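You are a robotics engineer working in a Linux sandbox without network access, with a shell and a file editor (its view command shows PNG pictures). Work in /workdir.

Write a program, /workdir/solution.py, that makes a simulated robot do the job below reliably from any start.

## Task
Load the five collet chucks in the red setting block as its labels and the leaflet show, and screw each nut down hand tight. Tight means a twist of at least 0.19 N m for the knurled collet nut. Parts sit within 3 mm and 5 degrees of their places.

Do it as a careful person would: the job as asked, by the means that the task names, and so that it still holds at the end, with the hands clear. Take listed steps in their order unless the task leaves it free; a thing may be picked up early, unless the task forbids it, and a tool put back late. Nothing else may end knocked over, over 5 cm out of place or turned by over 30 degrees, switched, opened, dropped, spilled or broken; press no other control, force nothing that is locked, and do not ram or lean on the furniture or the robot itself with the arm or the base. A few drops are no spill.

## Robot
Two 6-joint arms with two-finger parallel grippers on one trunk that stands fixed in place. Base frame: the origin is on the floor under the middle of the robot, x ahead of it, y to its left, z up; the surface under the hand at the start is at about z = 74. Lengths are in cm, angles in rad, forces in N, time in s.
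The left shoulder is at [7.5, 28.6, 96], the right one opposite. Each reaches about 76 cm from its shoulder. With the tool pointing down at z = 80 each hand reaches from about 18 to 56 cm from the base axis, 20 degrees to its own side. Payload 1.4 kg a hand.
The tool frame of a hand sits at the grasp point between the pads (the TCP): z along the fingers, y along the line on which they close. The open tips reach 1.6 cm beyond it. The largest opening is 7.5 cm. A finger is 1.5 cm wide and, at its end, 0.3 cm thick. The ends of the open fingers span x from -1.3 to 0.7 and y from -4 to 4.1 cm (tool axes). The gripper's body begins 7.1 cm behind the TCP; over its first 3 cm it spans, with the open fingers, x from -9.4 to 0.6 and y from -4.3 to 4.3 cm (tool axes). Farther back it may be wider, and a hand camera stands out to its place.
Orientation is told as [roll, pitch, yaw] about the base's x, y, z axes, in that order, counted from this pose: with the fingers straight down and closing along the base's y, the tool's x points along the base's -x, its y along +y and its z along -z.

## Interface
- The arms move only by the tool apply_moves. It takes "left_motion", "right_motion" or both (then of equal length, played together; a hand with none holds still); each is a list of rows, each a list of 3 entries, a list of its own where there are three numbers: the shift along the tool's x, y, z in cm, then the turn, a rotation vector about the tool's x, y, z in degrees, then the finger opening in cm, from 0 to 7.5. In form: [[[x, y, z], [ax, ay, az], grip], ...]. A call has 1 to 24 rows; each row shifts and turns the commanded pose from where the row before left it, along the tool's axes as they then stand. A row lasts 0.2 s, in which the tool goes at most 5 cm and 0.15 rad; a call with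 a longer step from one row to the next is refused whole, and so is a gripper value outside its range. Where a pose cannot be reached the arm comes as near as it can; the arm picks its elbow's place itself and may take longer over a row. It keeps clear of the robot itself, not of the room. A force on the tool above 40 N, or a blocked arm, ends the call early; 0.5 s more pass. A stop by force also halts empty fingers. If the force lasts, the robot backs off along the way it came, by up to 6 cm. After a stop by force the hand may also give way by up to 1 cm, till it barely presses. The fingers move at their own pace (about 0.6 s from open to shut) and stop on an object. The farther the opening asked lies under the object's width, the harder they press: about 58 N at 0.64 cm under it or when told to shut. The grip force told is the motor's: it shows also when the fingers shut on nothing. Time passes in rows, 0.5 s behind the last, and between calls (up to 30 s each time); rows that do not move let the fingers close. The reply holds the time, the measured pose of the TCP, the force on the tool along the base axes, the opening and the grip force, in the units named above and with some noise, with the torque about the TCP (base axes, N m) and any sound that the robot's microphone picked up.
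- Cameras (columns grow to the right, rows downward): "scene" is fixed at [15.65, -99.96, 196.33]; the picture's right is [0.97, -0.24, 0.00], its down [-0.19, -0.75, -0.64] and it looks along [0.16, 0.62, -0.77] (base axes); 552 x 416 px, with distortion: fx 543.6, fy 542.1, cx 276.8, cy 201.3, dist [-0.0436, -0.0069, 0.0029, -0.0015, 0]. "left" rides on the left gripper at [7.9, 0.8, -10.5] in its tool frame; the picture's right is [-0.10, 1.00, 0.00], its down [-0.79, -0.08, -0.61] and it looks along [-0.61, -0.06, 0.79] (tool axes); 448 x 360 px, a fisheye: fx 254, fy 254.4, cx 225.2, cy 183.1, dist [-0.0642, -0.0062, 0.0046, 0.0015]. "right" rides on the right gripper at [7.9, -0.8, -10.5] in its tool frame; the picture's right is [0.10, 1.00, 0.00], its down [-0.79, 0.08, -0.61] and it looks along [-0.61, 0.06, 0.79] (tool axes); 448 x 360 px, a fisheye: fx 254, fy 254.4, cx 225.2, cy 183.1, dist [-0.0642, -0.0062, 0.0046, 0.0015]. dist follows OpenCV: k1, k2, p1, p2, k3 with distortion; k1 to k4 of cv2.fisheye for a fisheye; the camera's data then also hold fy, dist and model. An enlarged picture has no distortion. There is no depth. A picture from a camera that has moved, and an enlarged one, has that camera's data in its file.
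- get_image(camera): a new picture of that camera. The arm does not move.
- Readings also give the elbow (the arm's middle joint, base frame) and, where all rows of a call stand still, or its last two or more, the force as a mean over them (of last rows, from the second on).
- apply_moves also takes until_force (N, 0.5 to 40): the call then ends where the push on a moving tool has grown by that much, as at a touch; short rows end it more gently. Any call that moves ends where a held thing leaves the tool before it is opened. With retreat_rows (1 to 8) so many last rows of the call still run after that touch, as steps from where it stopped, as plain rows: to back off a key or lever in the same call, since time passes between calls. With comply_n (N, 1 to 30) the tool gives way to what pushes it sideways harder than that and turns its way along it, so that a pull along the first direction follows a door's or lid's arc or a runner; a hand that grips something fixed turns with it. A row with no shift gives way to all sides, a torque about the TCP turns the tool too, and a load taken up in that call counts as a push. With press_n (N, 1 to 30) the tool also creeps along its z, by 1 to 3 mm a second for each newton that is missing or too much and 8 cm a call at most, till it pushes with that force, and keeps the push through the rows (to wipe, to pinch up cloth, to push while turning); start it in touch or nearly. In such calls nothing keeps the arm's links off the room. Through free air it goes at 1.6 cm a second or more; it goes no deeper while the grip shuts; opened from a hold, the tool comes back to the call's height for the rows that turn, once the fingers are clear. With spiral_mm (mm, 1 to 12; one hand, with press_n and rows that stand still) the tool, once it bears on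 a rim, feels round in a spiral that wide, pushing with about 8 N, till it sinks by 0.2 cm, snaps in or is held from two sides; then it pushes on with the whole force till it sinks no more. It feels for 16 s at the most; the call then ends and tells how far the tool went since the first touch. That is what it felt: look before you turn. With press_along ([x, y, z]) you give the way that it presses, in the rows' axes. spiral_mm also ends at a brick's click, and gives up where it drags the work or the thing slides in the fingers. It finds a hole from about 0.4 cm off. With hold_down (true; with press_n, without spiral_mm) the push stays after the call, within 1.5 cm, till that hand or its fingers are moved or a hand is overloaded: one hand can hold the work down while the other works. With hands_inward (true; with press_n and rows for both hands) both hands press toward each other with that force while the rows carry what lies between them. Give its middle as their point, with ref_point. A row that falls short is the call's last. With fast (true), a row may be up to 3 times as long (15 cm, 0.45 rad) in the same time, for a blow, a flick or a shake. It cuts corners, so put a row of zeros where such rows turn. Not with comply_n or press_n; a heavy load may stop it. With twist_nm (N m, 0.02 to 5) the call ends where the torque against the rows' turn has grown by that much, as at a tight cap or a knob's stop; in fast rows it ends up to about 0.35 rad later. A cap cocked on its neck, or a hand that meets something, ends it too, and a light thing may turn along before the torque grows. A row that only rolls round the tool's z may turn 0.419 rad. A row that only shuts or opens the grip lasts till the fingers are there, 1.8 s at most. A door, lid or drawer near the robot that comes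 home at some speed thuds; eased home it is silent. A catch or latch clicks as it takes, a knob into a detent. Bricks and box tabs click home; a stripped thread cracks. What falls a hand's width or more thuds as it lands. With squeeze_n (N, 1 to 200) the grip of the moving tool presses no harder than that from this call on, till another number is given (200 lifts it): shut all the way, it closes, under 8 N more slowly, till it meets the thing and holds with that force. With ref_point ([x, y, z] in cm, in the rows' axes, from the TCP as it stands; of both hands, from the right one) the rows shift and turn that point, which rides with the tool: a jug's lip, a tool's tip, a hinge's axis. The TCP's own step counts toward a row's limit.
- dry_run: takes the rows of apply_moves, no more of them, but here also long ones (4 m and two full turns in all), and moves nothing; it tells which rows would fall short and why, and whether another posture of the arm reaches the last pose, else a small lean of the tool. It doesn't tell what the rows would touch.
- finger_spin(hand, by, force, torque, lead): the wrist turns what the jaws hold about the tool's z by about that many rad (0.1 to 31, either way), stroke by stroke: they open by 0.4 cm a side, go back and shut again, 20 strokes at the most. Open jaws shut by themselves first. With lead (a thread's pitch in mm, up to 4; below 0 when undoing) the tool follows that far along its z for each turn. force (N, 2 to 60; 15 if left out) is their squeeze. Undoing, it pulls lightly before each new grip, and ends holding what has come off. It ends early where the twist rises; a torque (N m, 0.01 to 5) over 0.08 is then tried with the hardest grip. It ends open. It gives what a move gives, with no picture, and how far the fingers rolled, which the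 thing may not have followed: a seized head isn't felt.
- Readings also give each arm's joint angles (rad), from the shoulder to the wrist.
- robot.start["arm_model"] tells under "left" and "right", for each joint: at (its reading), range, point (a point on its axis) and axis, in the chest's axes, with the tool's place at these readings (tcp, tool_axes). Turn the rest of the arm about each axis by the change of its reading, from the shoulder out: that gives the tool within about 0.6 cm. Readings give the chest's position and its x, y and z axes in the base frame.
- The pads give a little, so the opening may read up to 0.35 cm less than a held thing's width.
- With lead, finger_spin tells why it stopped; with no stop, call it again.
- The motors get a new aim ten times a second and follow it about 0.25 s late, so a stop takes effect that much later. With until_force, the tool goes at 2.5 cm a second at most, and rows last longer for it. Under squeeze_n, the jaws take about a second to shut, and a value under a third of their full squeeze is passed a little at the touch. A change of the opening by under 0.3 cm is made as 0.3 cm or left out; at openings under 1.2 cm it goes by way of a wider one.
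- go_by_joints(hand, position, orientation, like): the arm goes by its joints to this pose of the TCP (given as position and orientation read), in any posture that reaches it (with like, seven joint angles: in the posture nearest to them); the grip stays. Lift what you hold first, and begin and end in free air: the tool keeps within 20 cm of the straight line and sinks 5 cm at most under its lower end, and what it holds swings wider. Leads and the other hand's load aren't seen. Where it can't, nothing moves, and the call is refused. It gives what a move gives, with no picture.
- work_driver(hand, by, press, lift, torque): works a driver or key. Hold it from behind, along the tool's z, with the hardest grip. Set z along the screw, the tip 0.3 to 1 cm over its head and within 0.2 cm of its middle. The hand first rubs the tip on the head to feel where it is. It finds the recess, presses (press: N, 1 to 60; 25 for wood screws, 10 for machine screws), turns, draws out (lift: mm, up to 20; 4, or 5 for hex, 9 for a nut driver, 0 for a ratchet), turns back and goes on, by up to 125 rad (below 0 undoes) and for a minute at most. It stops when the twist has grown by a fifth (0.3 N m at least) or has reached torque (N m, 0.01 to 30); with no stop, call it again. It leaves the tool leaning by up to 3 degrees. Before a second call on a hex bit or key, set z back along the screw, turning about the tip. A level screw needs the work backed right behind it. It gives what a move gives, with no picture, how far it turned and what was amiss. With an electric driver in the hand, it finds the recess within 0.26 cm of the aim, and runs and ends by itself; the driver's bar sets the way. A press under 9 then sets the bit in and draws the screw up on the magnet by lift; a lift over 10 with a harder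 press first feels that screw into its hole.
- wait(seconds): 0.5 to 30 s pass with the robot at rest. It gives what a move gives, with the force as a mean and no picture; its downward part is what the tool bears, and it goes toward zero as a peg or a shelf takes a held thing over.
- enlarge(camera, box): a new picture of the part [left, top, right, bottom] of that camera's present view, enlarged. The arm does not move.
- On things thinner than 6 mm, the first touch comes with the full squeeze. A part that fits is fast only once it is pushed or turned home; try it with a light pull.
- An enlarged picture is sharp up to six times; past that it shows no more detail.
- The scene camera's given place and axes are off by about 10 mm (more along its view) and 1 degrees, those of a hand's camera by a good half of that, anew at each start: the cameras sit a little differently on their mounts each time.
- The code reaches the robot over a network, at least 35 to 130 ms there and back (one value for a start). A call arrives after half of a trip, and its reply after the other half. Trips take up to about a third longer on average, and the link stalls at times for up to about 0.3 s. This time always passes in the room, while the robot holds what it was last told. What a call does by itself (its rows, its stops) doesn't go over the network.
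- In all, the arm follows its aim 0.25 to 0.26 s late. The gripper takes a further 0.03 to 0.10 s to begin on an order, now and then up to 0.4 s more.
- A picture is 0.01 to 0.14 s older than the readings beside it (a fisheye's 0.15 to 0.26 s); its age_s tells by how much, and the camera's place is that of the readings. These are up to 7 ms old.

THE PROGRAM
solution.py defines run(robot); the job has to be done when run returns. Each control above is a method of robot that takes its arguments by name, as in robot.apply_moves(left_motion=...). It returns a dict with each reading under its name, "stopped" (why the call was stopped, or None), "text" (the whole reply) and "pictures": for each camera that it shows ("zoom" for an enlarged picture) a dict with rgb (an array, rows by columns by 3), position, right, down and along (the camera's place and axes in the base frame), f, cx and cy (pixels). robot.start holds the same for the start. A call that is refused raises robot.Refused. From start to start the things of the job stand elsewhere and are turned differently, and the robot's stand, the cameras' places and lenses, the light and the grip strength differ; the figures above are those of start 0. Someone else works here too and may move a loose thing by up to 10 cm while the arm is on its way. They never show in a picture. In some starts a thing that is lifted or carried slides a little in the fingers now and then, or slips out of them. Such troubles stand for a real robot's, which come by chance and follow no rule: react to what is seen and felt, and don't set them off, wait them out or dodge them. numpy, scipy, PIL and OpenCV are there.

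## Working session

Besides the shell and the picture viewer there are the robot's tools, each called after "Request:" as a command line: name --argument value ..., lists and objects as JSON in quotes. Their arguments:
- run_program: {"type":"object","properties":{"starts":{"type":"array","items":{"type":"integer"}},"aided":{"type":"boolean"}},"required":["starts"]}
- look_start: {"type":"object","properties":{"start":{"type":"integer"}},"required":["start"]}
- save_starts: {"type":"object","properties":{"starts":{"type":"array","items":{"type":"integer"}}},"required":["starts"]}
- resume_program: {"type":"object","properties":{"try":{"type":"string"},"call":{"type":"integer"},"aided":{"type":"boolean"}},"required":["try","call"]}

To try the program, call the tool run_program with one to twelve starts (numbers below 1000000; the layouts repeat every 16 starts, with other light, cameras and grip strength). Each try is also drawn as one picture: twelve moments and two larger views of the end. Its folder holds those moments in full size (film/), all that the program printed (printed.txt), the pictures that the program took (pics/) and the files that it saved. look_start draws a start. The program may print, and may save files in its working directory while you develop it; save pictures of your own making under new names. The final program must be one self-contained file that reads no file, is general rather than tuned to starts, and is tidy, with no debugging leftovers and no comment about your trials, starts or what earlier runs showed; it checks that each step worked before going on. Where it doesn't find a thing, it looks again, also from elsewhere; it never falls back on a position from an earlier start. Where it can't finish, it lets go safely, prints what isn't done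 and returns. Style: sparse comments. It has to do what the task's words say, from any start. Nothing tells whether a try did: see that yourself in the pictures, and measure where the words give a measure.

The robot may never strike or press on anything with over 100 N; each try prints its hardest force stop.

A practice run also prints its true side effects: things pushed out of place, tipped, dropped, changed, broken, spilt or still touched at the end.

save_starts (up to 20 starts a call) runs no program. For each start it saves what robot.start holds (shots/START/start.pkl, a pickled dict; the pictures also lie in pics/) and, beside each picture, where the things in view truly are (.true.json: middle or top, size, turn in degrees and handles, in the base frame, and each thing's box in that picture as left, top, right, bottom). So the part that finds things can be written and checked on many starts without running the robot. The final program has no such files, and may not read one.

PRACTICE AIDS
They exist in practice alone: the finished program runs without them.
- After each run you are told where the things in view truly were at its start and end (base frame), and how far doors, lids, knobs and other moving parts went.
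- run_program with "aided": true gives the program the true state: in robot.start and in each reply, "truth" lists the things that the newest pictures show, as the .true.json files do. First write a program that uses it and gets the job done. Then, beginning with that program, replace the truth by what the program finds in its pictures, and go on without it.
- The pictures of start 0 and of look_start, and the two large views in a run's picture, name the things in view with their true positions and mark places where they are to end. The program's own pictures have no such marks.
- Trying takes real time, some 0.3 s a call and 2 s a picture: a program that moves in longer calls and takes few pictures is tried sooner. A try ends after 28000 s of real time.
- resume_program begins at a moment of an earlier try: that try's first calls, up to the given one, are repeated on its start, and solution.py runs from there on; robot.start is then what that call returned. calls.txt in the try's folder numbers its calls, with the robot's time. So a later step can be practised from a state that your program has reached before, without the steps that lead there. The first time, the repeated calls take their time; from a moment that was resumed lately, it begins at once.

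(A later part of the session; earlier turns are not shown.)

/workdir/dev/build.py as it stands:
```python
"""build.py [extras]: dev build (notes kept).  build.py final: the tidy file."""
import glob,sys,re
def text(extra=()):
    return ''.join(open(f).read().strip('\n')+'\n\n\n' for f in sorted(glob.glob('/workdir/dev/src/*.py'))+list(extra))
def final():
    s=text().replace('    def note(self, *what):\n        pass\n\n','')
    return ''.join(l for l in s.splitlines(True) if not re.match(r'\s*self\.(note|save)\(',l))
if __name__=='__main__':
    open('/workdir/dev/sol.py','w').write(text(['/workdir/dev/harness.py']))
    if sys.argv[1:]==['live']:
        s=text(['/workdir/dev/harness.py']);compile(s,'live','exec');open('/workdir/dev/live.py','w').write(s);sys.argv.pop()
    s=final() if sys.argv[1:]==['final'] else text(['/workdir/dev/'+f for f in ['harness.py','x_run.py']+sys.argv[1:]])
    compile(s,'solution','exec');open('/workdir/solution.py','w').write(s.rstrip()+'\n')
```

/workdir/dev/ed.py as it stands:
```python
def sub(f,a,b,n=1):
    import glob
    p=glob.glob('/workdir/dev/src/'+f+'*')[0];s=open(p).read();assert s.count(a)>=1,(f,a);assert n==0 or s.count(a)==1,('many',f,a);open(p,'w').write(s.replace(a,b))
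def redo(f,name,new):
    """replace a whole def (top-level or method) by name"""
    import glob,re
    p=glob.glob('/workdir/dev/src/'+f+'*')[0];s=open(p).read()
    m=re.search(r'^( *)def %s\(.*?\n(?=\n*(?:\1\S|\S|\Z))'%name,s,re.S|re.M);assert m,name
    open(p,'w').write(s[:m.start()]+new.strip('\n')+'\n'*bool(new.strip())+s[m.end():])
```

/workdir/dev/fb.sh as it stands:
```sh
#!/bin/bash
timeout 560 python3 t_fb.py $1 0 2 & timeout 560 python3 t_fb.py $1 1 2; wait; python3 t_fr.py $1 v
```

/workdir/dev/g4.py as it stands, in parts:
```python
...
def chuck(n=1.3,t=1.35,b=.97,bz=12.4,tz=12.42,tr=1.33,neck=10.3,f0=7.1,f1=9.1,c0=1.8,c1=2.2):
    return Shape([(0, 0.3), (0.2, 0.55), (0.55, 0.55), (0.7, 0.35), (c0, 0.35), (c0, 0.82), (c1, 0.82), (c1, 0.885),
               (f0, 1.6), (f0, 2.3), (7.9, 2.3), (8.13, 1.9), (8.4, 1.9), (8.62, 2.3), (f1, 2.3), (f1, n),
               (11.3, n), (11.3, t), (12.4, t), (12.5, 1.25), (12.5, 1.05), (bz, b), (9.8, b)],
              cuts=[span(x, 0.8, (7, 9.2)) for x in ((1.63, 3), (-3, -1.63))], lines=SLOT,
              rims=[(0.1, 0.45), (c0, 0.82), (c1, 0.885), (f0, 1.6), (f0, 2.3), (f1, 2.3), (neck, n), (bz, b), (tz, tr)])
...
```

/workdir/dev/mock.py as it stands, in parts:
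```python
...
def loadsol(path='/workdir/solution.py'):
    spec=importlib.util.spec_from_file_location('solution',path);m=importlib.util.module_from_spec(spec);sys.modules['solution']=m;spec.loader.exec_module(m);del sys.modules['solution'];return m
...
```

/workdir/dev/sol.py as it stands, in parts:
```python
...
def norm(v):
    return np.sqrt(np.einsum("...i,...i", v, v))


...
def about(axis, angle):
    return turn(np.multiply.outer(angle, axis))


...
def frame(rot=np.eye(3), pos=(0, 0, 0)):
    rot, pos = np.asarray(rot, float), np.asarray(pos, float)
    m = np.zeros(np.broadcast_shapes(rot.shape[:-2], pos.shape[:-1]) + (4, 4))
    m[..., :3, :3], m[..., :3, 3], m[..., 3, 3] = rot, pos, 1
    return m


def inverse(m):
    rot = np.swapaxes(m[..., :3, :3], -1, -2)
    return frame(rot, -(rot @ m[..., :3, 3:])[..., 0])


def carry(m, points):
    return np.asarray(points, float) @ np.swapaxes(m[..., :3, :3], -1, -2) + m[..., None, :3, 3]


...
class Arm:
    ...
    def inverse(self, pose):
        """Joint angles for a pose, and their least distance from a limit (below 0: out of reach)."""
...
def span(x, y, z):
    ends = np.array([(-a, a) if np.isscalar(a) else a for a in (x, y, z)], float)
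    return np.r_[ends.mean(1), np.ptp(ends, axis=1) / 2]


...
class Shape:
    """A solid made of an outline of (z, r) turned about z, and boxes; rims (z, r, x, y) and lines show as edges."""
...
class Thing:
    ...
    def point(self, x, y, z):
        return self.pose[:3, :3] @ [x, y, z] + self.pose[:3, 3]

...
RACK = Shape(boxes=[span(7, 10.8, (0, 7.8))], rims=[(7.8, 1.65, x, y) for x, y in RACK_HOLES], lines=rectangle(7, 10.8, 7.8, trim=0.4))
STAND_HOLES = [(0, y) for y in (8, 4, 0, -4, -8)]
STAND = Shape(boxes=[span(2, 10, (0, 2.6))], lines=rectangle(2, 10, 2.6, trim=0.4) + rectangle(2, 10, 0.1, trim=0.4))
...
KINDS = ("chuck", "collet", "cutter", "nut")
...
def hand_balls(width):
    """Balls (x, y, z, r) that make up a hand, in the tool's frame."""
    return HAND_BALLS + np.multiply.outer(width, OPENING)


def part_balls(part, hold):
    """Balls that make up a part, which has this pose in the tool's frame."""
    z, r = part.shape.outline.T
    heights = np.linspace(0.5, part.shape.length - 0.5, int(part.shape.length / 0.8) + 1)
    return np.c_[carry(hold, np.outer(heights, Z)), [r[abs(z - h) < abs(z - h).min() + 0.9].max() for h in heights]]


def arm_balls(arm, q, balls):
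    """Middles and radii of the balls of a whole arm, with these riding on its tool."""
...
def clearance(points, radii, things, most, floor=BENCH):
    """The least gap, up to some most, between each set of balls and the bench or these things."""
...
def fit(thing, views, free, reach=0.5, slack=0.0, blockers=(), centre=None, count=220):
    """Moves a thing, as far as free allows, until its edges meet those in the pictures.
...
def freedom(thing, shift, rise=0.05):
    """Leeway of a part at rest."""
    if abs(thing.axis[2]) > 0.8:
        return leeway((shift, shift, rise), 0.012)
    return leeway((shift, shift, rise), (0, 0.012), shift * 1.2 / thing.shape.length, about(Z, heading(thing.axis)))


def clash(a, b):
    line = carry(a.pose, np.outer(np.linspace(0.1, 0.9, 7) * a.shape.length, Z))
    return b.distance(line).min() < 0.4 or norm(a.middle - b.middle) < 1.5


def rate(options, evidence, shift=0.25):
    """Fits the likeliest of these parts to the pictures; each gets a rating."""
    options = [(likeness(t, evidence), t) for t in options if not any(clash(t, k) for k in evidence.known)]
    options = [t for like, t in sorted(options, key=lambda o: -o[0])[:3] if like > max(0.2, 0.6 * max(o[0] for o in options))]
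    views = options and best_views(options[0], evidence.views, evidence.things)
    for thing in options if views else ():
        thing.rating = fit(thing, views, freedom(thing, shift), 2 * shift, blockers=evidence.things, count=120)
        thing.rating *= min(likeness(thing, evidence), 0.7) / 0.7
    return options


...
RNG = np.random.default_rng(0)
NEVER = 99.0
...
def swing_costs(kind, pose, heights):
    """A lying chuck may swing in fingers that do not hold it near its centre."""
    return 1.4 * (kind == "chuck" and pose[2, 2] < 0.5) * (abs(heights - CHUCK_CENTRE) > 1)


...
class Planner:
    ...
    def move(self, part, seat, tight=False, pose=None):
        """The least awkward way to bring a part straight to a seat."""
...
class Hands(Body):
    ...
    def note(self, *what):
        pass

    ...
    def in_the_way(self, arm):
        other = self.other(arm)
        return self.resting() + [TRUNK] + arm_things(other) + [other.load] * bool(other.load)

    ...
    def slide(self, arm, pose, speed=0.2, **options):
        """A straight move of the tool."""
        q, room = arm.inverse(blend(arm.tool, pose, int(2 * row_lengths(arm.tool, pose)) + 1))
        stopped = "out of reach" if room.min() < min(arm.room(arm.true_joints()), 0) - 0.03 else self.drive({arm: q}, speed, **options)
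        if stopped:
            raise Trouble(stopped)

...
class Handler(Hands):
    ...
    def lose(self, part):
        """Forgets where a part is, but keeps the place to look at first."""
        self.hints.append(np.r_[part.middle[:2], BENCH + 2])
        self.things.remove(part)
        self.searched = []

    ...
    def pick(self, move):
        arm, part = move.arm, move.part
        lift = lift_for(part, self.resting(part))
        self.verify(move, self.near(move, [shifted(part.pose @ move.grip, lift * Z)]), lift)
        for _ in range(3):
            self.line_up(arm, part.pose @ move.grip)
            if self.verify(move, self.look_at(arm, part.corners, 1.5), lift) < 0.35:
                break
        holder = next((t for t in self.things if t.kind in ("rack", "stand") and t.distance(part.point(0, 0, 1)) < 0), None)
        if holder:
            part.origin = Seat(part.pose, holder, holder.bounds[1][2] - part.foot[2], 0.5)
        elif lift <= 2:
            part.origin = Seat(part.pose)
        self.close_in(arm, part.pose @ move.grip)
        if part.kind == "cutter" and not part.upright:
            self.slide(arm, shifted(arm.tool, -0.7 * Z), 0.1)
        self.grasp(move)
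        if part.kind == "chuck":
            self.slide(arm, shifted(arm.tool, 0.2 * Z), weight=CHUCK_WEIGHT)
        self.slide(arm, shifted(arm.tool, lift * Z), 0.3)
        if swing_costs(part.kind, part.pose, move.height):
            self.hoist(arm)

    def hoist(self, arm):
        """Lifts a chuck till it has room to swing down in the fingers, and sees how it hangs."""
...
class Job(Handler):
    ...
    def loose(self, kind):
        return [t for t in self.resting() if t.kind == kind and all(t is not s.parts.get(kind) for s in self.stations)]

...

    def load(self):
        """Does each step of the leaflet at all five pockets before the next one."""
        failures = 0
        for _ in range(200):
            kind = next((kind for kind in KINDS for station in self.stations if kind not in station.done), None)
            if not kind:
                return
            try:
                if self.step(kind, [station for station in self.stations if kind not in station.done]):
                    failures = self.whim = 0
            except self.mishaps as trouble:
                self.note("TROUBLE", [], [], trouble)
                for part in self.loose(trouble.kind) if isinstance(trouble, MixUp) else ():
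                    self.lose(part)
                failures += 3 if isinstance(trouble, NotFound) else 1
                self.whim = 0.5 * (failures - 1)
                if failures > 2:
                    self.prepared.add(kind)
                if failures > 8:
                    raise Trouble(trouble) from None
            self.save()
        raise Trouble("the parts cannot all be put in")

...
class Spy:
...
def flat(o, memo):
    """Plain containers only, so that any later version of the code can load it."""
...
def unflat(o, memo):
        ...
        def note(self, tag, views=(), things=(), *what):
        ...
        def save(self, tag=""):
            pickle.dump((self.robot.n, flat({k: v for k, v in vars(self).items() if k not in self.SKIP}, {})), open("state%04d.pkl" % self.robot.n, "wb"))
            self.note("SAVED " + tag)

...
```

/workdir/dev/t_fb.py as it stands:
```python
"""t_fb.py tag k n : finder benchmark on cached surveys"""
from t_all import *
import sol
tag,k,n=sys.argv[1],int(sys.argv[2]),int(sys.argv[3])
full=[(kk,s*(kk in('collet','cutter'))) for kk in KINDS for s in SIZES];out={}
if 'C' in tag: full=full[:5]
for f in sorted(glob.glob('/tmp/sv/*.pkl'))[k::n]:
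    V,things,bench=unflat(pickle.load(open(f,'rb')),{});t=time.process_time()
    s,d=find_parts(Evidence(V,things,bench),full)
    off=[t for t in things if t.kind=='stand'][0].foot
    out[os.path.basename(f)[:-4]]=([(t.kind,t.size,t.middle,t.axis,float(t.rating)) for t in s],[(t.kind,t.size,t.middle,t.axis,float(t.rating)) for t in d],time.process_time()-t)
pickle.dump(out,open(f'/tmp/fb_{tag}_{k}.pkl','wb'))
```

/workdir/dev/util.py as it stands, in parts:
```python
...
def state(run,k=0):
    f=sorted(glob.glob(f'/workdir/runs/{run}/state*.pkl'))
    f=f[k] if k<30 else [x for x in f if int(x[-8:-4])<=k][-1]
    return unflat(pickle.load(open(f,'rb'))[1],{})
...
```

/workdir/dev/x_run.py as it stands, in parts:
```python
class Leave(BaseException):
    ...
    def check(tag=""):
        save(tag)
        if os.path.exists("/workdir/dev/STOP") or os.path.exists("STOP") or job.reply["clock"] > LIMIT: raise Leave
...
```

View /tmp/a.png

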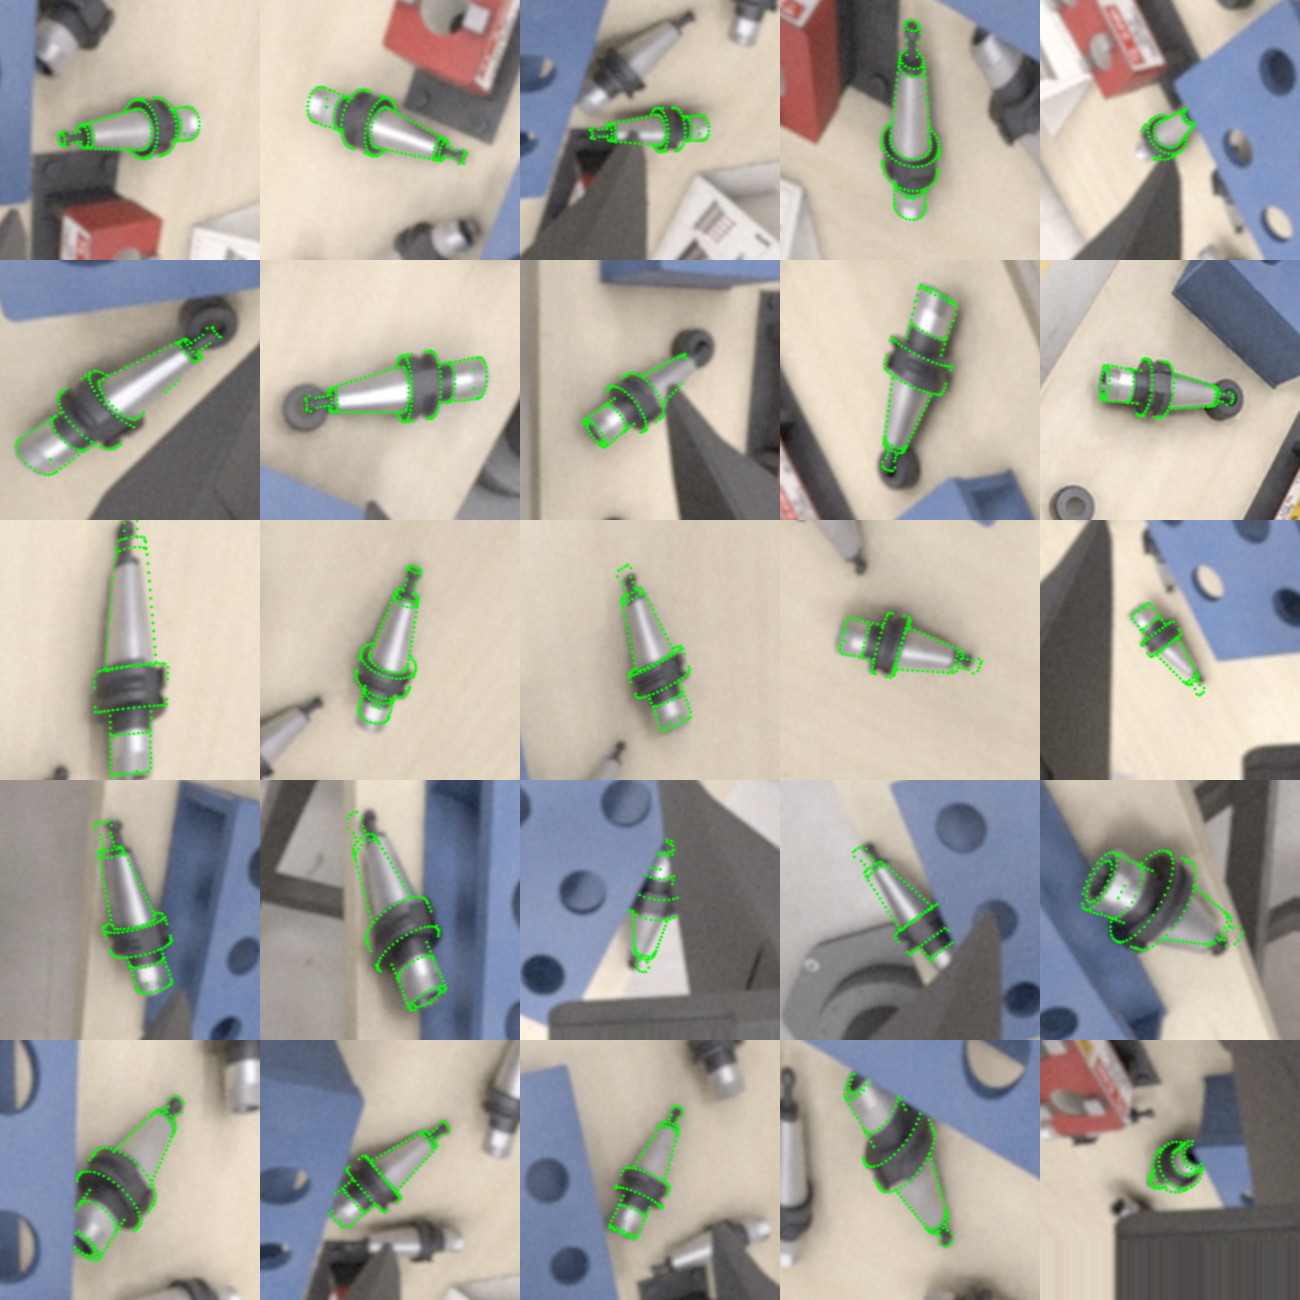

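```bash
cd /workdir/dev; python3 - <<'E'
from ed import *
sub('40','''    for thing in options if views else ():
        thing.rating = fit(thing, views, freedom(thing, shift), 2 * shift, blockers=evidence.things, count=120)
''','''    for thing in options if views else ():
        for wide in (2.6 * shift, shift) if thing.kind == "chuck" else (shift,):
            thing.rating = fit(thing, views, freedom(thing, wide), 2 * wide, blockers=evidence.things, count=120)
''')
E
python3 build.py; time ./fb.sh C1 | grep -v "^0.*'nut': 5} \[\]" ; python3 t_fr.py C1 v | grep "'chuck'"; python3 - <<'E'
import pickle,glob,numpy as np
for tag in ('a','C1'):
    R={}
    for f in glob.glob(f'/tmp/fb_{tag}_*.pkl'): R.update(pickle.load(open(f,'rb')))
    print(tag,np.sort([max([d[4] for d in v[1] if d[0]=='chuck']+[0]) for v in R.values()])[-8:].round(2))
E
```

```text
missed Counter({'collet': 240, 'cutter': 240, 'nut': 240}) cpu 8.2
chuck 240 [0.66 0.71 0.75 0.78]
a [0.   0.   0.37 0.38 0.4  0.41 0.42 0.42]
C1 [0 0 0 0 0 0 0 0]Traceback (most recent call last):
  File "/workdir/dev/t_fr.py", line 22, in <module>
    for k,v in stats.items(): print(k,len(v),np.percentile(v,[2,10,25,50]))
                                             ~~~~~~~~~~~~~^^^^^^^^^^^^^^^^
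    return _quantile_unchecked(
        a, q, axis, out, overwrite_input, method, keepdims, weights)
    return _ureduce(a,
                    func=_quantile_ureduce_func,
    ...<5 lines>...
                    overwrite_input=overwrite_input,
                    method=method)
    r = func(a, **kwargs)
    result = _quantile(arr,
                       quantiles=q,
    ...<2 lines>...
                       out=out,
                       weights=wgt)
    slices_having_nans = np.isnan(arr[-1, ...])
                                  ~~~^^^^^^^^^
IndexError: index -1 is out of bounds for axis 0 with size 0

real	3m25.052s
user	6m29.393s
sys	0m4.590s
Traceback (most recent call last):
  File "/workdir/dev/t_fr.py", line 22, in <module>
    for k,v in stats.items(): print(k,len(v),np.percentile(v,[2,10,25,50]))
                                             ~~~~~~~~~~~~~^^^^^^^^^^^^^^^^
IndexError: index -1 is out of bounds for axis 0 with size 0
```

```bash
cd /workdir/dev; sed -i 's/for k,v in stats.items(): print/for k,v in stats.items(): v and print/' t_fr.py; cat > q9.py <<'E'
from util import *
import sys
for s in range(16,32):
    things=unflat(pickle.load(open(f'/workdir/keep/world{s}.pkl','rb')),{})
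    rack=[t for t in things if t.kind=='rack'][0]
    for t in things:
        if t.kind in KINDS and not t.upright:
            b=part_balls(t,t.pose);c=clearance(b[:,:3]+2*Z,b[:,3],[rack],3,0)
            if c<1.5: print(s,t.kind,t.middle,c,carry(inverse(rack.pose),[t.foot,t.point(0,0,t.shape.length)]))
S=state('025_start99',257);things=S['things'];rack=[t for t in things if t.kind=='rack'][0]
for t in things:
    if t.kind=='chuck': print(t.middle,carry(inverse(rack.pose),[t.foot,t.point(0,0,t.shape.length)]))
print(rack.pose)
for r in sorted(glob.glob('/workdir/runs/02*_start*')):
    n=int(r.split('start')[1])
    if n%16==3: print(r);os.system(f'grep -A9 "MOVE chuck@.2[67]" {r}/log.txt | cut -c1-150')
E
timeout 100 python3 q9.py
```

```text
[273 t479 r818 c42] MOVE chuck@[26.7 31.6 75.9] left 2.78 to 6 [51.29  7.45 74.75] 11.98 70.00
[275 t483 r825 c43] n049_pregrasp 0.66 [ 0.12 -0.35  0.18]
[279 t488 r832 c43] closed 2.62 2.76 [-0.02 -0.06  0.06  0.    0.    0.  ]
[285 t508 r873 c43] watch 24.22 33.27
[287 t508 r879 c46] n050_hold 0.73 [-0.47 -5.21  1.86] [ -0.03 -28.84   0.  ]
[290 t523 r912 c46] watch 22.68 24.59
[292 t523 r916 c47] n051_guide 0.76
[292 t523 r916 c47] n052_hold 0.75 [ 0.09  0.12 -0.27] [ 0.51  1.71 -0.  ]
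[294 t526 r922 c47] steer 1 [-0.08  0.03  0.03] [-0.77  0.43  0.  ]
[296 t526 r926 c47] n053_guide 0.77
[142 t242 r501 c34] MOVE chuck@[26.9 31.5 76. ] left 4.74 to 12 [ 51.27 -18.1   74.75] 10.35 90.00
[145 t251 r512 c35] n022_pregrasp 0.84 [-0.05 -0.03  0.06]
[148 t254 r516 c35] n023_pregrasp 0.84 [-0.11 -0.11  0.05]
[151 t258 r521 c35] closed 2.63 2.72 [-0.01 -0.01  0.09  0.   -0.    0.01]
[159 t285 r568 c35] watch 23.46 29.84
[161 t285 r574 c37] n024_hold 0.45 [ 6.55 -0.3   1.88] [ 13.54 -33.76  -0.42]
[163 t293 r587 c37] watch 23.46 29.84
[165 t293 r590 c38] n025_guide 0.76
[165 t293 r593 c40] n026_hold 0.71 [ 3.54 -3.55  1.54] [ 14.06 -28.85  -0.37]
[165 t293 r593 c40] TROUBLE out of reach
[298 t552 r875 c48] MOVE chuck@[27.  31.2 76.2] left 4.28 to 12 [ 51.25 -18.1   74.75] 10.60 90.00
[301 t559 r882 c48] n039_pregrasp 0.82 [ 0.03  0.6  -1.49]
[303 t561 r885 c48] n040_pregrasp 0.82 [-0.05 -0.03  0.06]
[307 t567 r889 c48] closed 2.62 2.72 [ 0.04  0.05  0.19  0.   -0.    0.01]
[310 t570 r895 c48] n041_hold 0.85 [0.19 0.14 0.24] [-1.02  1.53  0.01]
[315 t589 r927 c49] watch 17.88 20.55
[317 t589 r935 c52] n042_hold 0.64 [1.89 0.03 0.35] [ 3.6  -8.32 -0.03]
[321 t603 r956 c52] watch 26.62 17.37
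[323 t603 r959 c53] n043_guide 0.60
[323 t603 r959 c53] n044_hold 0.83 [ 0.05 -0.12 -0.  ] [ 0.85 -1.99 -0.05]
[257 t444 r781 c53] MOVE chuck@[27.2 31.9 75.9] left 4.30 to 8 [51.26  1.16 74.75] 11.99 70.00
[259 t448 r785 c53] n033_pregrasp 0.46 [ 0.02 -0.44  0.01]
[261 t450 r788 c54] n034_pregrasp 0.65 [-0.51 -0.56  0.29]
[266 t458 r793 c54] closed 2.57 2.76 [-0.01 -0.01  0.11  0.   -0.   -0.  ]
[269 t461 r798 c54] n035_hold 0.78 [-0.    0.12 -0.2 ] [-0.39 -0.89 -0.01]
[274 t480 r823 c54] watch 32.76 11.97
[276 t480 r830 c57] n036_hold 0.67 [4.32 3.29 1.79] [ -5.45 -28.67   0.04]
[278 t488 r838 c57] watch 32.73 11.90
[280 t488 r842 c58] n037_guide 0.60
[280 t488 r842 c58] n038_hold 0.67 [-0.32 -0.34 -0.17] [ 0.25  2.94 -0.02]
16 chuck [26.79 32.09 75.94] 0.5127144412580735 [[ -6.47  17.26   0.49]
 [-12.63   6.74   3.39]]
17 chuck [40.57 25.76 75.9 ] 0.053726285041585164 [[ -1.33 -11.22   0.45]
 [  9.51 -16.8    3.35]]
18 chuck [44.35 18.32 75.87] -0.8074363025203288 [[  8.97 -11.4    0.35]
 [ -2.91 -13.98   3.38]]
19 chuck [45.33  8.29 76.13] 1.057482779605448 [[  8.77 -10.3    2.09]
 [  8.94 -22.83   2.17]]
20 chuck [50.96 24.12 76.15] -0.8338114428331709 [[  7.19  -0.49   2.13]
 [ 10.87 -12.47   2.16]]
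21 chuck [53.31 40.66 75.83] -0.6708591169321663 [[18.22 12.97  0.36]
 [ 7.27  7.63  3.31]]
21 chuck [36.03 16.82 75.89] -0.07702263439231327 [[  1.28 -11.95   0.44]
 [-10.51 -15.05   3.33]]
22 chuck [39.47  8.12 75.95] 0.26341181595034957 [[ -5.53 -22.03   0.46]
 [  1.43 -12.04   3.44]]
23 chuck [37.91 10.19 75.9 ] -0.16765666936134327 [[  1.75 -18.52   0.43]
 [ -8.44 -11.85   3.37]]
23 chuck [42.46 39.12 75.86] 0.5867574853206383 [[-4.6  13.72  0.42]
 [ 7.6  13.68  3.3 ]]
23 chuck [45.56 12.55 75.9 ] -0.3252664559406879 [[ 10.4  -12.49   0.41]
 [ -1.74 -13.31   3.39]]
24 chuck [31.26 41.28 75.88] -0.2882243212183839 [[-12.59   6.81   0.43]
 [ -8.32  -4.61   3.34]]
25 chuck [49.72 17.16 75.97] -0.20822037420472572 [[  9.06  -1.66   0.51]
 [  9.16 -13.85   3.43]]
26 chuck [46.87 21.37 75.94] -1.0985700170565282 [[ 16.27  -5.53   0.37]
 [  6.41 -12.6    3.5 ]]
27 chuck [23.92  4.35 75.88] -0.9021152051819312 [[ -6.17 -11.2    0.48]
 [  5.7  -14.08   3.29]]
27 chuck [33.52 12.57 76.1 ] -1.025610973229587 [[ 11.19 -10.53   2.04]
 [  7.71   1.51   2.16]]
29 chuck [48.74 27.58 76.11] 0.035678720142332976 [[ 7.1  -0.78  2.09]
 [19.22 -3.96  2.13]]
30 chuck [48.83 14.42 76.05] 1.4176601210030526 [[ 11.81 -10.28   2.01]
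 [  4.37 -20.36   2.09]]
31 chuck [41.4  14.76 76.1 ] 0.9843802620252411 [[ -6.05 -12.07   2.04]
 [  4.57 -18.71   2.16]]
31 chuck [35.13 45.2  75.98] -0.38928433959014386 [[-7.73  9.04  0.47]
 [-6.04 21.09  3.48]]
[39.19 -3.04 76.14] [[ -3.54 -27.87   2.12]
 [  8.99 -27.86   2.16]]
[51.25  7.56 81.02] [[ 14.8  -17.28   0.75]
 [ 14.8  -17.28  13.28]]
[45.26  8.26 76.09] [[  8.73 -10.31   2.08]
 [  8.89 -22.83   2.1 ]]
[ 51.28 -11.64  81.02] [[ 14.81 -36.48   0.75]
 [ 14.81 -36.48  13.28]]
[27.17 31.86 75.92] [[ -4.4    3.35   0.48]
 [-14.1   10.74   3.36]]
[[ 1.   -0.    0.   36.43]
 [ 0.    1.    0.   24.83]
 [ 0.    0.    1.   74.  ]
 [ 0.    0.    0.    1.  ]]
/workdir/runs/020_start35
/workdir/runs/021_start51
/workdir/runs/022_start67
/workdir/runs/023_start83
/workdir/runs/025_start99
```

```bash
cd /workdir/dev; python3 - <<'E'
from ed import *
sub('24','''STAND_HOLES = [''','''RACK_ENDS = Shape(boxes=[span(7, 0.3, (0, 7.8)) + [0, y, 0, 0, 0, 0] for y in (-10.5, 10.5)])
STAND_HOLES = [''')
sub('70','''        if swing_costs(part.kind, part.pose, move.height):
            self.hoist(arm)
''','''        for rack in (thing for thing in self.things if thing.kind == "rack" and not part.upright):
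            self.draw_out(arm, rack)
        if swing_costs(part.kind, part.pose, move.height):
            self.hoist(arm)

    def draw_out(self, arm, rack):
        """Shifts and turns a lying part that has just been lifted until it is out from under the rack's top."""
        load, tool = part_balls(arm.load, arm.hold), arm.tool
        if clearance(carry(tool, load[:, :3]), load[:, 3], [rack], 1.0) > 0.2:
            return
        steps = np.linspace(0, 1, 9)[:, None, None] * RNG.normal(0, [2, 2, 0.3], (300, 3))
        ways = frame(about(Z, steps[..., 2]) @ tool[:3, :3], tool[:3, 3] + steps * [1, 1, 0])
        (q, room), points, things = arm.inverse(ways), carry(ways, load[:, :3]), self.in_the_way(arm)
        checks = [10 * room, clearance(*arm_balls(arm, q, hand_balls(arm.width)), things, 1.0),
                  clearance(points, load[:, 3], [t for t in things if t is not rack] + [Thing("ends", RACK_ENDS, rack.pose)], 1.0)]
        free = np.cumprod(np.all([check > min(check[0, 0] - 0.1, 0.4) for check in checks], axis=0), axis=0)
        score = clearance(points, load[:, 3], [rack], 0.8) - 0.1 * norm(steps * [1, 1, 6])
        step, way = np.unravel_index(np.where(free, score, -NEVER).argmax(), free.shape)
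        self.note("draw", [], [], score[0, 0], score[step, way] + 0.1 * norm(steps[step, way] * [1, 1, 6]), steps[step, way])
        self.slide(arm, ways[step, way])
''')
sub('40','''    line = carry(a.pose, np.outer(np.linspace(0.1, 0.9, 7) * a.shape.length, Z))
''','''    line = carry(a.pose, np.outer(np.linspace(max(0.2 * a.shape.length, 1.1), a.shape.length - 1.1, 7), Z))
''')
sub('80','''                for part in self.loose(trouble.kind) if isinstance(trouble, MixUp) else ():
                    self.lose(part)
''','''                for part in self.suspects(trouble):
                    self.lose(part)
''')
sub('80','''    def load(self):
''','''    def suspects(self, trouble):
        """The loose parts that may have been taken for something that they are not."""
        if isinstance(trouble, NotFound):
            return [part for kind in KINDS for part in self.loose(kind) if part.rating < 0.62]
        return self.loose(trouble.kind) if isinstance(trouble, MixUp) else []

    def load(self):
''')
E
python3 build.py; cat > q9.py <<'E'
import mock,sys,pickle,numpy as np
m=mock.loadsol('/workdir/dev/sol.py')
from util import state
import util
S=state('025_start99',257)
pickle.dump(util.flat([t for t in S['things'] if not(t.kind=='chuck' and t.upright)],{}),open('/workdir/keep/world99.pkl','wb'));np.save('/workdir/keep/bench99.npy',S['bench'])
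E
python3 q9.py; timeout 200 python3 mock.py 99 & timeout 300 python3 mock.py 19 18 20 21; wait; grep -B3 draw /tmp/m/{99,19,18,20,21}/log.txt | grep -E "MOVE|draw" | cut -c1-200
```

```text
All five chucks are loaded and tight.
99 sim 1930 calls 1058 pics 218 cpu 33 moves 22 trouble 0 set()
All five chucks are loaded and tight.
19 sim 1937 calls 1069 pics 221 cpu 36 moves 23 trouble 0 set()
All five chucks are loaded and tight.
18 sim 1944 calls 1095 pics 218 cpu 29 moves 22 trouble 0 set()
All five chucks are loaded and tight.
20 sim 1988 calls 1123 pics 224 cpu 29 moves 23 trouble 0 set()
All five chucks are loaded and tight.
21 sim 1996 calls 1129 pics 225 cpu 30 moves 24 trouble 0 set()
/tmp/m/99/log.txt:[112 t176 r6 c6] draw -2.42 0.80 [-1.03 -0.48 -0.34]
/tmp/m/19/log.txt:[222 t362 r10 c10] draw -4.47 -3.90 [-0.52  0.12  0.07]
/tmp/m/18/log.txt:[161 t259 r8 c8] draw -0.36 0.80 [-0.2  -0.57 -0.1 ]
/tmp/m/20/log.txt:[232 t368 r9 c9] draw -0.96 0.70 [1.85 1.6  0.04]
/tmp/m/21/log.txt:[70 t106 r4 c4] draw -1.05 0.80 [ 1.86  0.22 -0.01]
```

```bash
cd /workdir; grep -B3 -A8 "not where it was" runs/025_*/log.txt runs/024_*/log.txt | grep -E "MOVE|pregrasp|inspect|not where" | sed 's/runs.//; s/.log.txt//' | cut -c1-170
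```

```text
025_start100-[326 t521 r869 c45] MOVE chuck@[41.5 54.8 76.1] left 1.67 to 6 [56.69 13.31 74.75] 8.57 50.00
025_start100-[328 t524 r874 c46] n049_pregrasp 0.25 [1.53 0.03 0.07]
025_start100:[328 t524 r874 c46] TROUBLE the chuck is not where it was
025_start100-[334 t532 r886 c47] n050_inspect [43.11 54.81 76.  ] (chuck@[50.1 58.4 76.1]) (0.68) () ()
025_start100-[334 t532 r886 c47] MOVE chuck@[50.1 58.4 76.1] left 1.67 to 6 [56.69 13.31 74.75] 8.57 50.00
025_start100-[336 t536 r890 c47] n051_pregrasp 0.72 [ 0.06 -0.13  0.02]
025_start101-[55 t99 r281 c33] MOVE chuck@[37.8  5.5 76.2] right 1.86 to 9 [55.65  0.25 74.75] 7.79 80.00
025_start101-[58 t108 r293 c33] n002_pregrasp 0.23 [1.59 0.15 0.03]
025_start101:[58 t108 r293 c33] TROUBLE the chuck is not where it was
025_start101-[64 t119 r309 c35] n003_inspect [39.34  5.66 76.  ] (chuck@[39.1  8.3 76.2]) (0.81) () ()
025_start101-[64 t119 r309 c35] MOVE chuck@[39.1  8.3 76.2] left 2.27 to 10 [55.67 -6.15 74.75] 8.15 80.00
025_start101-[67 t127 r319 c35] n004_pregrasp 0.80 [-0.17  0.05 -0.07]
025_start104-[147 t256 r485 c41] MOVE chuck@[62.1 51.7 76.1] left 3.61 to 8 [56.34 16.34 74.75] 8.15 80.00
025_start104-[149 t261 r491 c42] n020_pregrasp 0.40 [ 0.26 -0.05  0.02]
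025_start104:[149 t261 r491 c42] TROUBLE the chuck is not where it was
025_start104-[155 t273 r508 c43] n021_inspect [62.02 51.61 76.  ] (chuck@[62.3 51.4 75.7]) (0.67) () ()
025_start106-[1222 t2079 r3137 c87] MOVE nut@[ 36.2 -46.7  75.1] right 0.80 to 9 [50.75  0.1  87.1 ] 1.84 40.00
025_start106-[1224 t2085 r3142 c88] n210_pregrasp 0.06 [0.25 0.13 0.  ]
025_start106:[1224 t2085 r3142 c88] TROUBLE the nut is not where it was
025_start106-[1231 t2097 r3152 c89] n211_inspect [ 36.46 -46.59  76.  ] (nut@[ 33.1 -41.   75.2]) (0.77) () ()
025_start106-[1231 t2097 r3153 c89] MOVE nut@[ 33.1 -41.   75.2] right 0.74 to 9 [50.75  0.1  87.1 ] 1.84 40.00
025_start106-[1234 t2104 r3159 c89] n212_pregrasp 0.69 [ 0.06 -0.07  0.03]
025_start107-[1182 t2088 r3064 c91] MOVE nut@[31.8 -8.9 75.1] right 0.68 to 9 [39.85 -9.75 87.1 ] 2.10 10.00
025_start107-[1185 t2098 r3071 c92] n210_pregrasp 0.05 [0.02 0.27 0.  ]
025_start107:[1185 t2098 r3071 c92] TROUBLE the nut is not where it was
025_start107-[1191 t2107 r3081 c93] n211_inspect [31.77 -8.62 76.  ] (nut@[ 25.2 -12.8  75.1]) (0.60) () ()
025_start107-[1191 t2107 r3081 c93] MOVE nut@[ 25.2 -12.8  75.1] right 0.57 to 9 [39.85 -9.75 87.1 ] 1.94 30.00
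025_start107-[1193 t2111 r3084 c93] n212_pregrasp 0.75 [-0.11  0.11  0.03]
025_start111-[268 t431 r789 c43] MOVE chuck@[41.6 14.7 76. ] left 3.21 to None [42.96 10.26 76.3 ] 7.75 90.00
025_start111-[271 t439 r796 c44] n046_pregrasp 0.10 [-0.13 -0.2   0.01]
025_start111:[271 t439 r796 c44] TROUBLE the chuck is not where it was
025_start111-[277 t449 r807 c45] n047_inspect [41.4  14.47 76.  ] (chuck@[37.1  9.4 76.1]) (0.72) () ()
025_start111-[277 t449 r807 c45] MOVE chuck@[37.1  9.4 76.1] left 2.55 to 9 [57.15  0.07 74.75] 8.15 80.00
025_start111-[280 t458 r814 c45] n048_pregrasp 0.80 [-0.23  0.08 -0.01]
025_start99-[310 t531 r899 c60] MOVE chuck@[45.3  8.3 76.1] right 5.55 to 12 [ 51.29 -18.04  74.75] 12.11 60.00
025_start99-[313 t539 r906 c60] n044_pregrasp 0.49 [-0.51 -0.12 -1.52]
025_start99-[316 t542 r910 c61] n045_pregrasp 0.42 [-0.09  0.32 -0.07]
025_start99:[316 t542 r910 c61] TROUBLE the chuck is not where it was
025_start99-[322 t553 r924 c62] n046_inspect [44.96  8.64 76.  ] (chuck@[45.6  7.9 76.2]) (0.71) () ()
025_start99-[322 t553 r924 c62] MOVE chuck@[45.6  7.9 76.2] right 2.64 to 12 [ 51.29 -18.04  74.75] 11.32 50.00
025_start99-[324 t557 r928 c63] n047_pregrasp 0.81 [ 0.04 -0.07 -0.18]
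024_start58-[1225 t1694 r2961 c130] MOVE nut@[42.9 -9.8 75.1] left 0.58 to 6 [50.75 12.94 87.1 ] 2.04 30.00
024_start58-[1228 t1702 r2970 c131] n301_pregrasp 0.24 [-0.72  1.11  0.01]
024_start58:[1228 t1702 r2970 c131] TROUBLE the nut is not where it was
024_start58-[1235 t1720 r2994 c134] n302_inspect [42.17 -8.64 76.  ] (nut@[39.7 -1.7 75.1]) (0.75) () ()
024_start58-[1235 t1720 r2995 c134] MOVE nut@[39.7 -1.7 75.1] left 0.41 to 6 [50.75 12.94 87.1 ] 2.01 20.00
024_start61-[149 t217 r413 c36] MOVE chuck@[32.8 11.1 76.2] left 1.89 to 6 [50.21 12.53 74.75] 8.30 70.00
024_start61-[152 t225 r423 c36] n024_pregrasp 0.31 [0.03 0.18 0.05]
024_start61:[152 t225 r423 c36] TROUBLE the chuck is not where it was
024_start61-[158 t235 r439 c38] n025_inspect [32.87 11.3  76.  ] (chuck@[31.2  6.4 75.9]) (0.64) () ()
024_start61-[158 t235 r439 c38] MOVE chuck@[31.2  6.4 75.9] right 1.90 to 9 [50.24 -0.27 74.75] 11.10 50.00
024_start79-[1183 t1891 r3095 c129] MOVE nut@[41.9 -3.1 75.2] left 0.78 to 8 [57.16  6.47 87.1 ] 1.84 40.00
024_start79-[1185 t1895 r3100 c129] n231_pregrasp 0.72 [1.39 0.4  0.1 ]
024_start79-[1189 t1898 r3106 c130] n232_pregrasp 0.30 [0.91 1.15 0.04]
024_start79:[1189 t1898 r3106 c130] TROUBLE the nut is not where it was
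024_start79-[1195 t1911 r3122 c131] n233_inspect [44.17 -1.53 76.  ] (nut@[49.7 -1.1 75.2]) (0.75) () ()
024_start79-[1195 t1911 r3122 c132] MOVE nut@[49.7 -1.1 75.2] left 0.74 to 8 [57.16  6.47 87.1 ] 1.84 40.00
024_start79-[1198 t1919 r3130 c132] n234_pregrasp 0.70 [-0.28  0.02 -0.01]
024_start88-[385 t620 r1009 c55] MOVE chuck@[59.9 31.6 76.1] left 4.16 to None [38.53 26.62 76.3 ] 7.72 110.00
024_start88-[387 t625 r1016 c56] n055_pregrasp 0.36 [0.03 0.34 0.06]
024_start88:[387 t625 r1016 c56] TROUBLE the chuck is not where it was
024_start88-[393 t637 r1032 c57] n056_inspect [59.89 31.9  76.  ] (chuck@[59.8 31.6 76.1]) (0.82) () ()
024_start88-[393 t637 r1033 c58] MOVE chuck@[59.8 31.6 76.1] left 7.02 to None [32.82 25.91 76.3 ] 7.72 110.00
024_start88-[395 t643 r1040 c58] n057_pregrasp 0.83 [ 0.03 -0.14 -0.07]
024_start88-[1625 t2542 r4115 c119] MOVE nut@[ 63.6 -29.1  75.7] right 8.03 to None [40.11 -4.76 75.75] 1.67 68.29
024_start88-[1627 t2547 r4120 c119] n262_pregrasp 0.08 [-0.05  0.02  0.  ]
024_start88:[1627 t2547 r4120 c119] TROUBLE the nut is not where it was
024_start88-[1634 t2560 r4135 c120] n263_inspect [ 63.56 -28.97  76.  ] () () () ()
024_start88-[1684 t2633 r4235 c126] MOVE nut@[44.8 24.8 75. ] left 0.92 to 9 [56.53  9.98 87.1 ] 1.84 40.00
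```

```bash
cd /workdir/dev; time ./fb.sh b
```

```text
023_start79 15 {'collet': 2} ['collet12@[ 37. -30.  76.]:0.56']
024_start79 15 {'collet': 2} ['collet12@[ 37. -30.  76.]:0.56']
missed Counter({'collet': 4}) cpu 19.5
chuck 240 [0.66 0.71 0.75 0.78]
collet 236 [0.5  0.57 0.64 0.69]
cutter 240 [0.48 0.56 0.65 0.73]
nut 240 [0.7  0.74 0.79 0.82]
real	7m57.799s
user	15m32.420s
sys	0m5.696s
```

```bash
cd /workdir/dev; sed -i '/importlib/d' t_insp.py; (timeout 560 python3 t_insp.py 0 2 ../runs/025_* ../runs/024_* > /tmp/p1.txt 2>&1 &); timeout 560 python3 t_insp.py 1 2 ../runs/025_* ../runs/024_* > /tmp/p2.txt 2>&1; sleep 20; sort /tmp/p1.txt /tmp/p2.txt | cut -c1-200 | sed 's/_start/ /; s/\[[^]]*\] OLD/OLD/'
```

```text
024 32 038 OLD (chuck@[53.4 21.5 75.8]) (0.81) NEW chuck0@[53.4 21.5 75.8]:0.81
024 32 099 OLD (collet8@[ 58.7 -28.7  75. ]) (0.68) NEW collet8@[ 58.6 -28.7  75. ]:0.68
024 32 186 OLD (nut@[ 32.8 -11.   75.1]) (0.84) NEW nut0@[ 32.8 -11.   75.1]:0.84
024 50 072 OLD (chuck@[50.5 53.4 75.7]) (0.84) NEW chuck0@[50.5 53.5 75.7]:0.84
024 50 085 OLD (collet8@[42.7 -7.8 76. ]) (0.73) NEW collet8@[42.7 -7.8 76. ]:0.73
024 52 183 OLD (nut@[ 62.8 -39.   75.2]) (0.87) NEW nut0@[ 62.8 -39.   75.2]:0.87
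024 54 162 OLD (cutter12@[43.6 -3.  74.6]) (0.79) NEW cutter12@[43.6 -3.  74.6]:0.79
024 55 001 OLD (chuck@[38.  10.1 75.8]) (0.72) NEW chuck0@[38.  10.1 75.7]:0.72
024 58 302 OLD (nut@[39.7 -1.7 75.1]) (0.75) NEW nut0@[39.7 -1.7 75.1]:0.75
024 61 025 OLD (chuck@[31.2  6.4 75.9]) (0.64) NEW chuck0@[31.1  6.4 75.9]:0.63
024 79 115 OLD (collet6@[ 36.7 -30.5  75.7] collet12@[ 45.9 -47.8  75.8]) (0.57 0.57) NEW collet6@[ 36.7 -30.5  75.7]:0.57 collet12@[ 45.9 -47.8  75.8]:0.57
024 79 233 OLD (nut@[49.7 -1.1 75.2]) (0.75) NEW nut0@[49.7 -1.1 75.2]:0.75
024 88 003 OLD () () NEW nut0@[43.6 24.2 75.2]:0.84
024 88 005 OLD (nut@[ 63.6 -29.1  75.7]) (0.46) NEW nut0@[ 63.6 -29.1  75.7]:0.46
024 88 035 OLD (chuck@[42.  62.2 75.9]) (0.80) NEW chuck0@[42.  62.2 76. ]:0.81
024 88 056 OLD (chuck@[59.8 31.6 76.1]) (0.82) NEW chuck0@[59.8 31.6 76. ]:0.82
024 88 061 OLD (chuck@[37.6 18.9 76. ]) (0.64) NEW chuck0@[37.6 18.9 76. ]:0.66
024 88 266 OLD (nut@[48.3 22.  75. ]) (0.71) NEW nut0@[48.3 22.  75. ]:0.71
025 100 001 OLD (chuck@[50.8 24.1 76.1]) (0.80) NEW chuck0@[50.8 24.1 76. ]:0.80
025 100 004 OLD (chuck@[48.1  5.8 75.9]) (0.77) NEW chuck0@[48.1  5.8 75.9]:0.77
025 100 050 OLD (chuck@[50.1 58.4 76.1]) (0.68) NEW chuck0@[50.2 58.4 76.1]:0.69
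025 101 003 OLD (chuck@[39.1  8.3 76.2]) (0.81) NEW chuck0@[39.1  8.3 76.2]:0.81
025 104 006 OLD () () NEW chuck0@[44.4 20.  75.9]:0.48
025 104 021 OLD (chuck@[62.3 51.4 75.7]) (0.67) NEW chuck0@[62.3 51.4 75.7]:0.68
025 104 040 OLD () () NEW chuck0@[40.1 20.8 76.1]:0.53
025 106 211 OLD (nut@[ 33.1 -41.   75.2]) (0.77) NEW nut0@[ 33.1 -41.   75.2]:0.78
025 107 040 OLD (chuck@[29.8  3.9 75.8]) (0.63) NEW chuck0@[29.8  3.9 75.8]:0.63
025 107 088 OLD (collet10@[ 48.9 -42.1  75. ]) (0.62) NEW collet10@[ 48.9 -42.1  75. ]:0.62
025 107 160 OLD (nut@[26.2 -8.3 75.2]) (0.78) NEW nut0@[26.2 -8.3 75.2]:0.79
025 107 174 OLD (nut@[29.  -4.1 75.1]) (0.85) NEW nut0@[29.  -4.1 75.1]:0.85
025 107 177 OLD (nut@[28.1 -3.9 75. ]) (0.65) NEW nut0@[28.1 -3.9 75. ]:0.65
025 107 211 OLD (nut@[ 25.2 -12.8  75.1]) (0.60) NEW nut0@[ 25.2 -12.8  75.1]:0.60
025 108 052 OLD (chuck@[65.8 40.9 76. ]) (0.79) NEW chuck0@[65.8 40.9 76. ]:0.79
025 108 057 OLD (chuck@[36.6 -4.9 76. ]) (0.80) NEW chuck0@[36.6 -4.9 76. ]:0.80
025 108 098 OLD (collet6@[48.3 -9.2 75.1]) (0.78) NEW collet6@[48.3 -9.2 75.1]:0.75
025 111 047 OLD (chuck@[37.1  9.4 76.1]) (0.72) NEW chuck0@[37.1  9.4 76.1]:0.72
025 99 001 OLD () () NEW chuck0@[26.9 31.8 75.9]:0.59
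025 99 021 OLD (chuck@[55.  22.  75.8]) (0.73) NEW chuck0@[55.  22.  75.8]:0.74
025 99 022 OLD (chuck@[27.2 31.9 75.9]) (0.46) NEW chuck0@[27.  31.6 76. ]:0.73
025 99 046 OLD (chuck@[45.6  7.9 76.2]) (0.71) NEW chuck0@[45.6  7.9 76.2]:0.71
025 99 050 OLD (chuck@[46.   8.3 75.9]) (0.47) NEW chuck0@[46.1  8.1 75.9]:0.54
```

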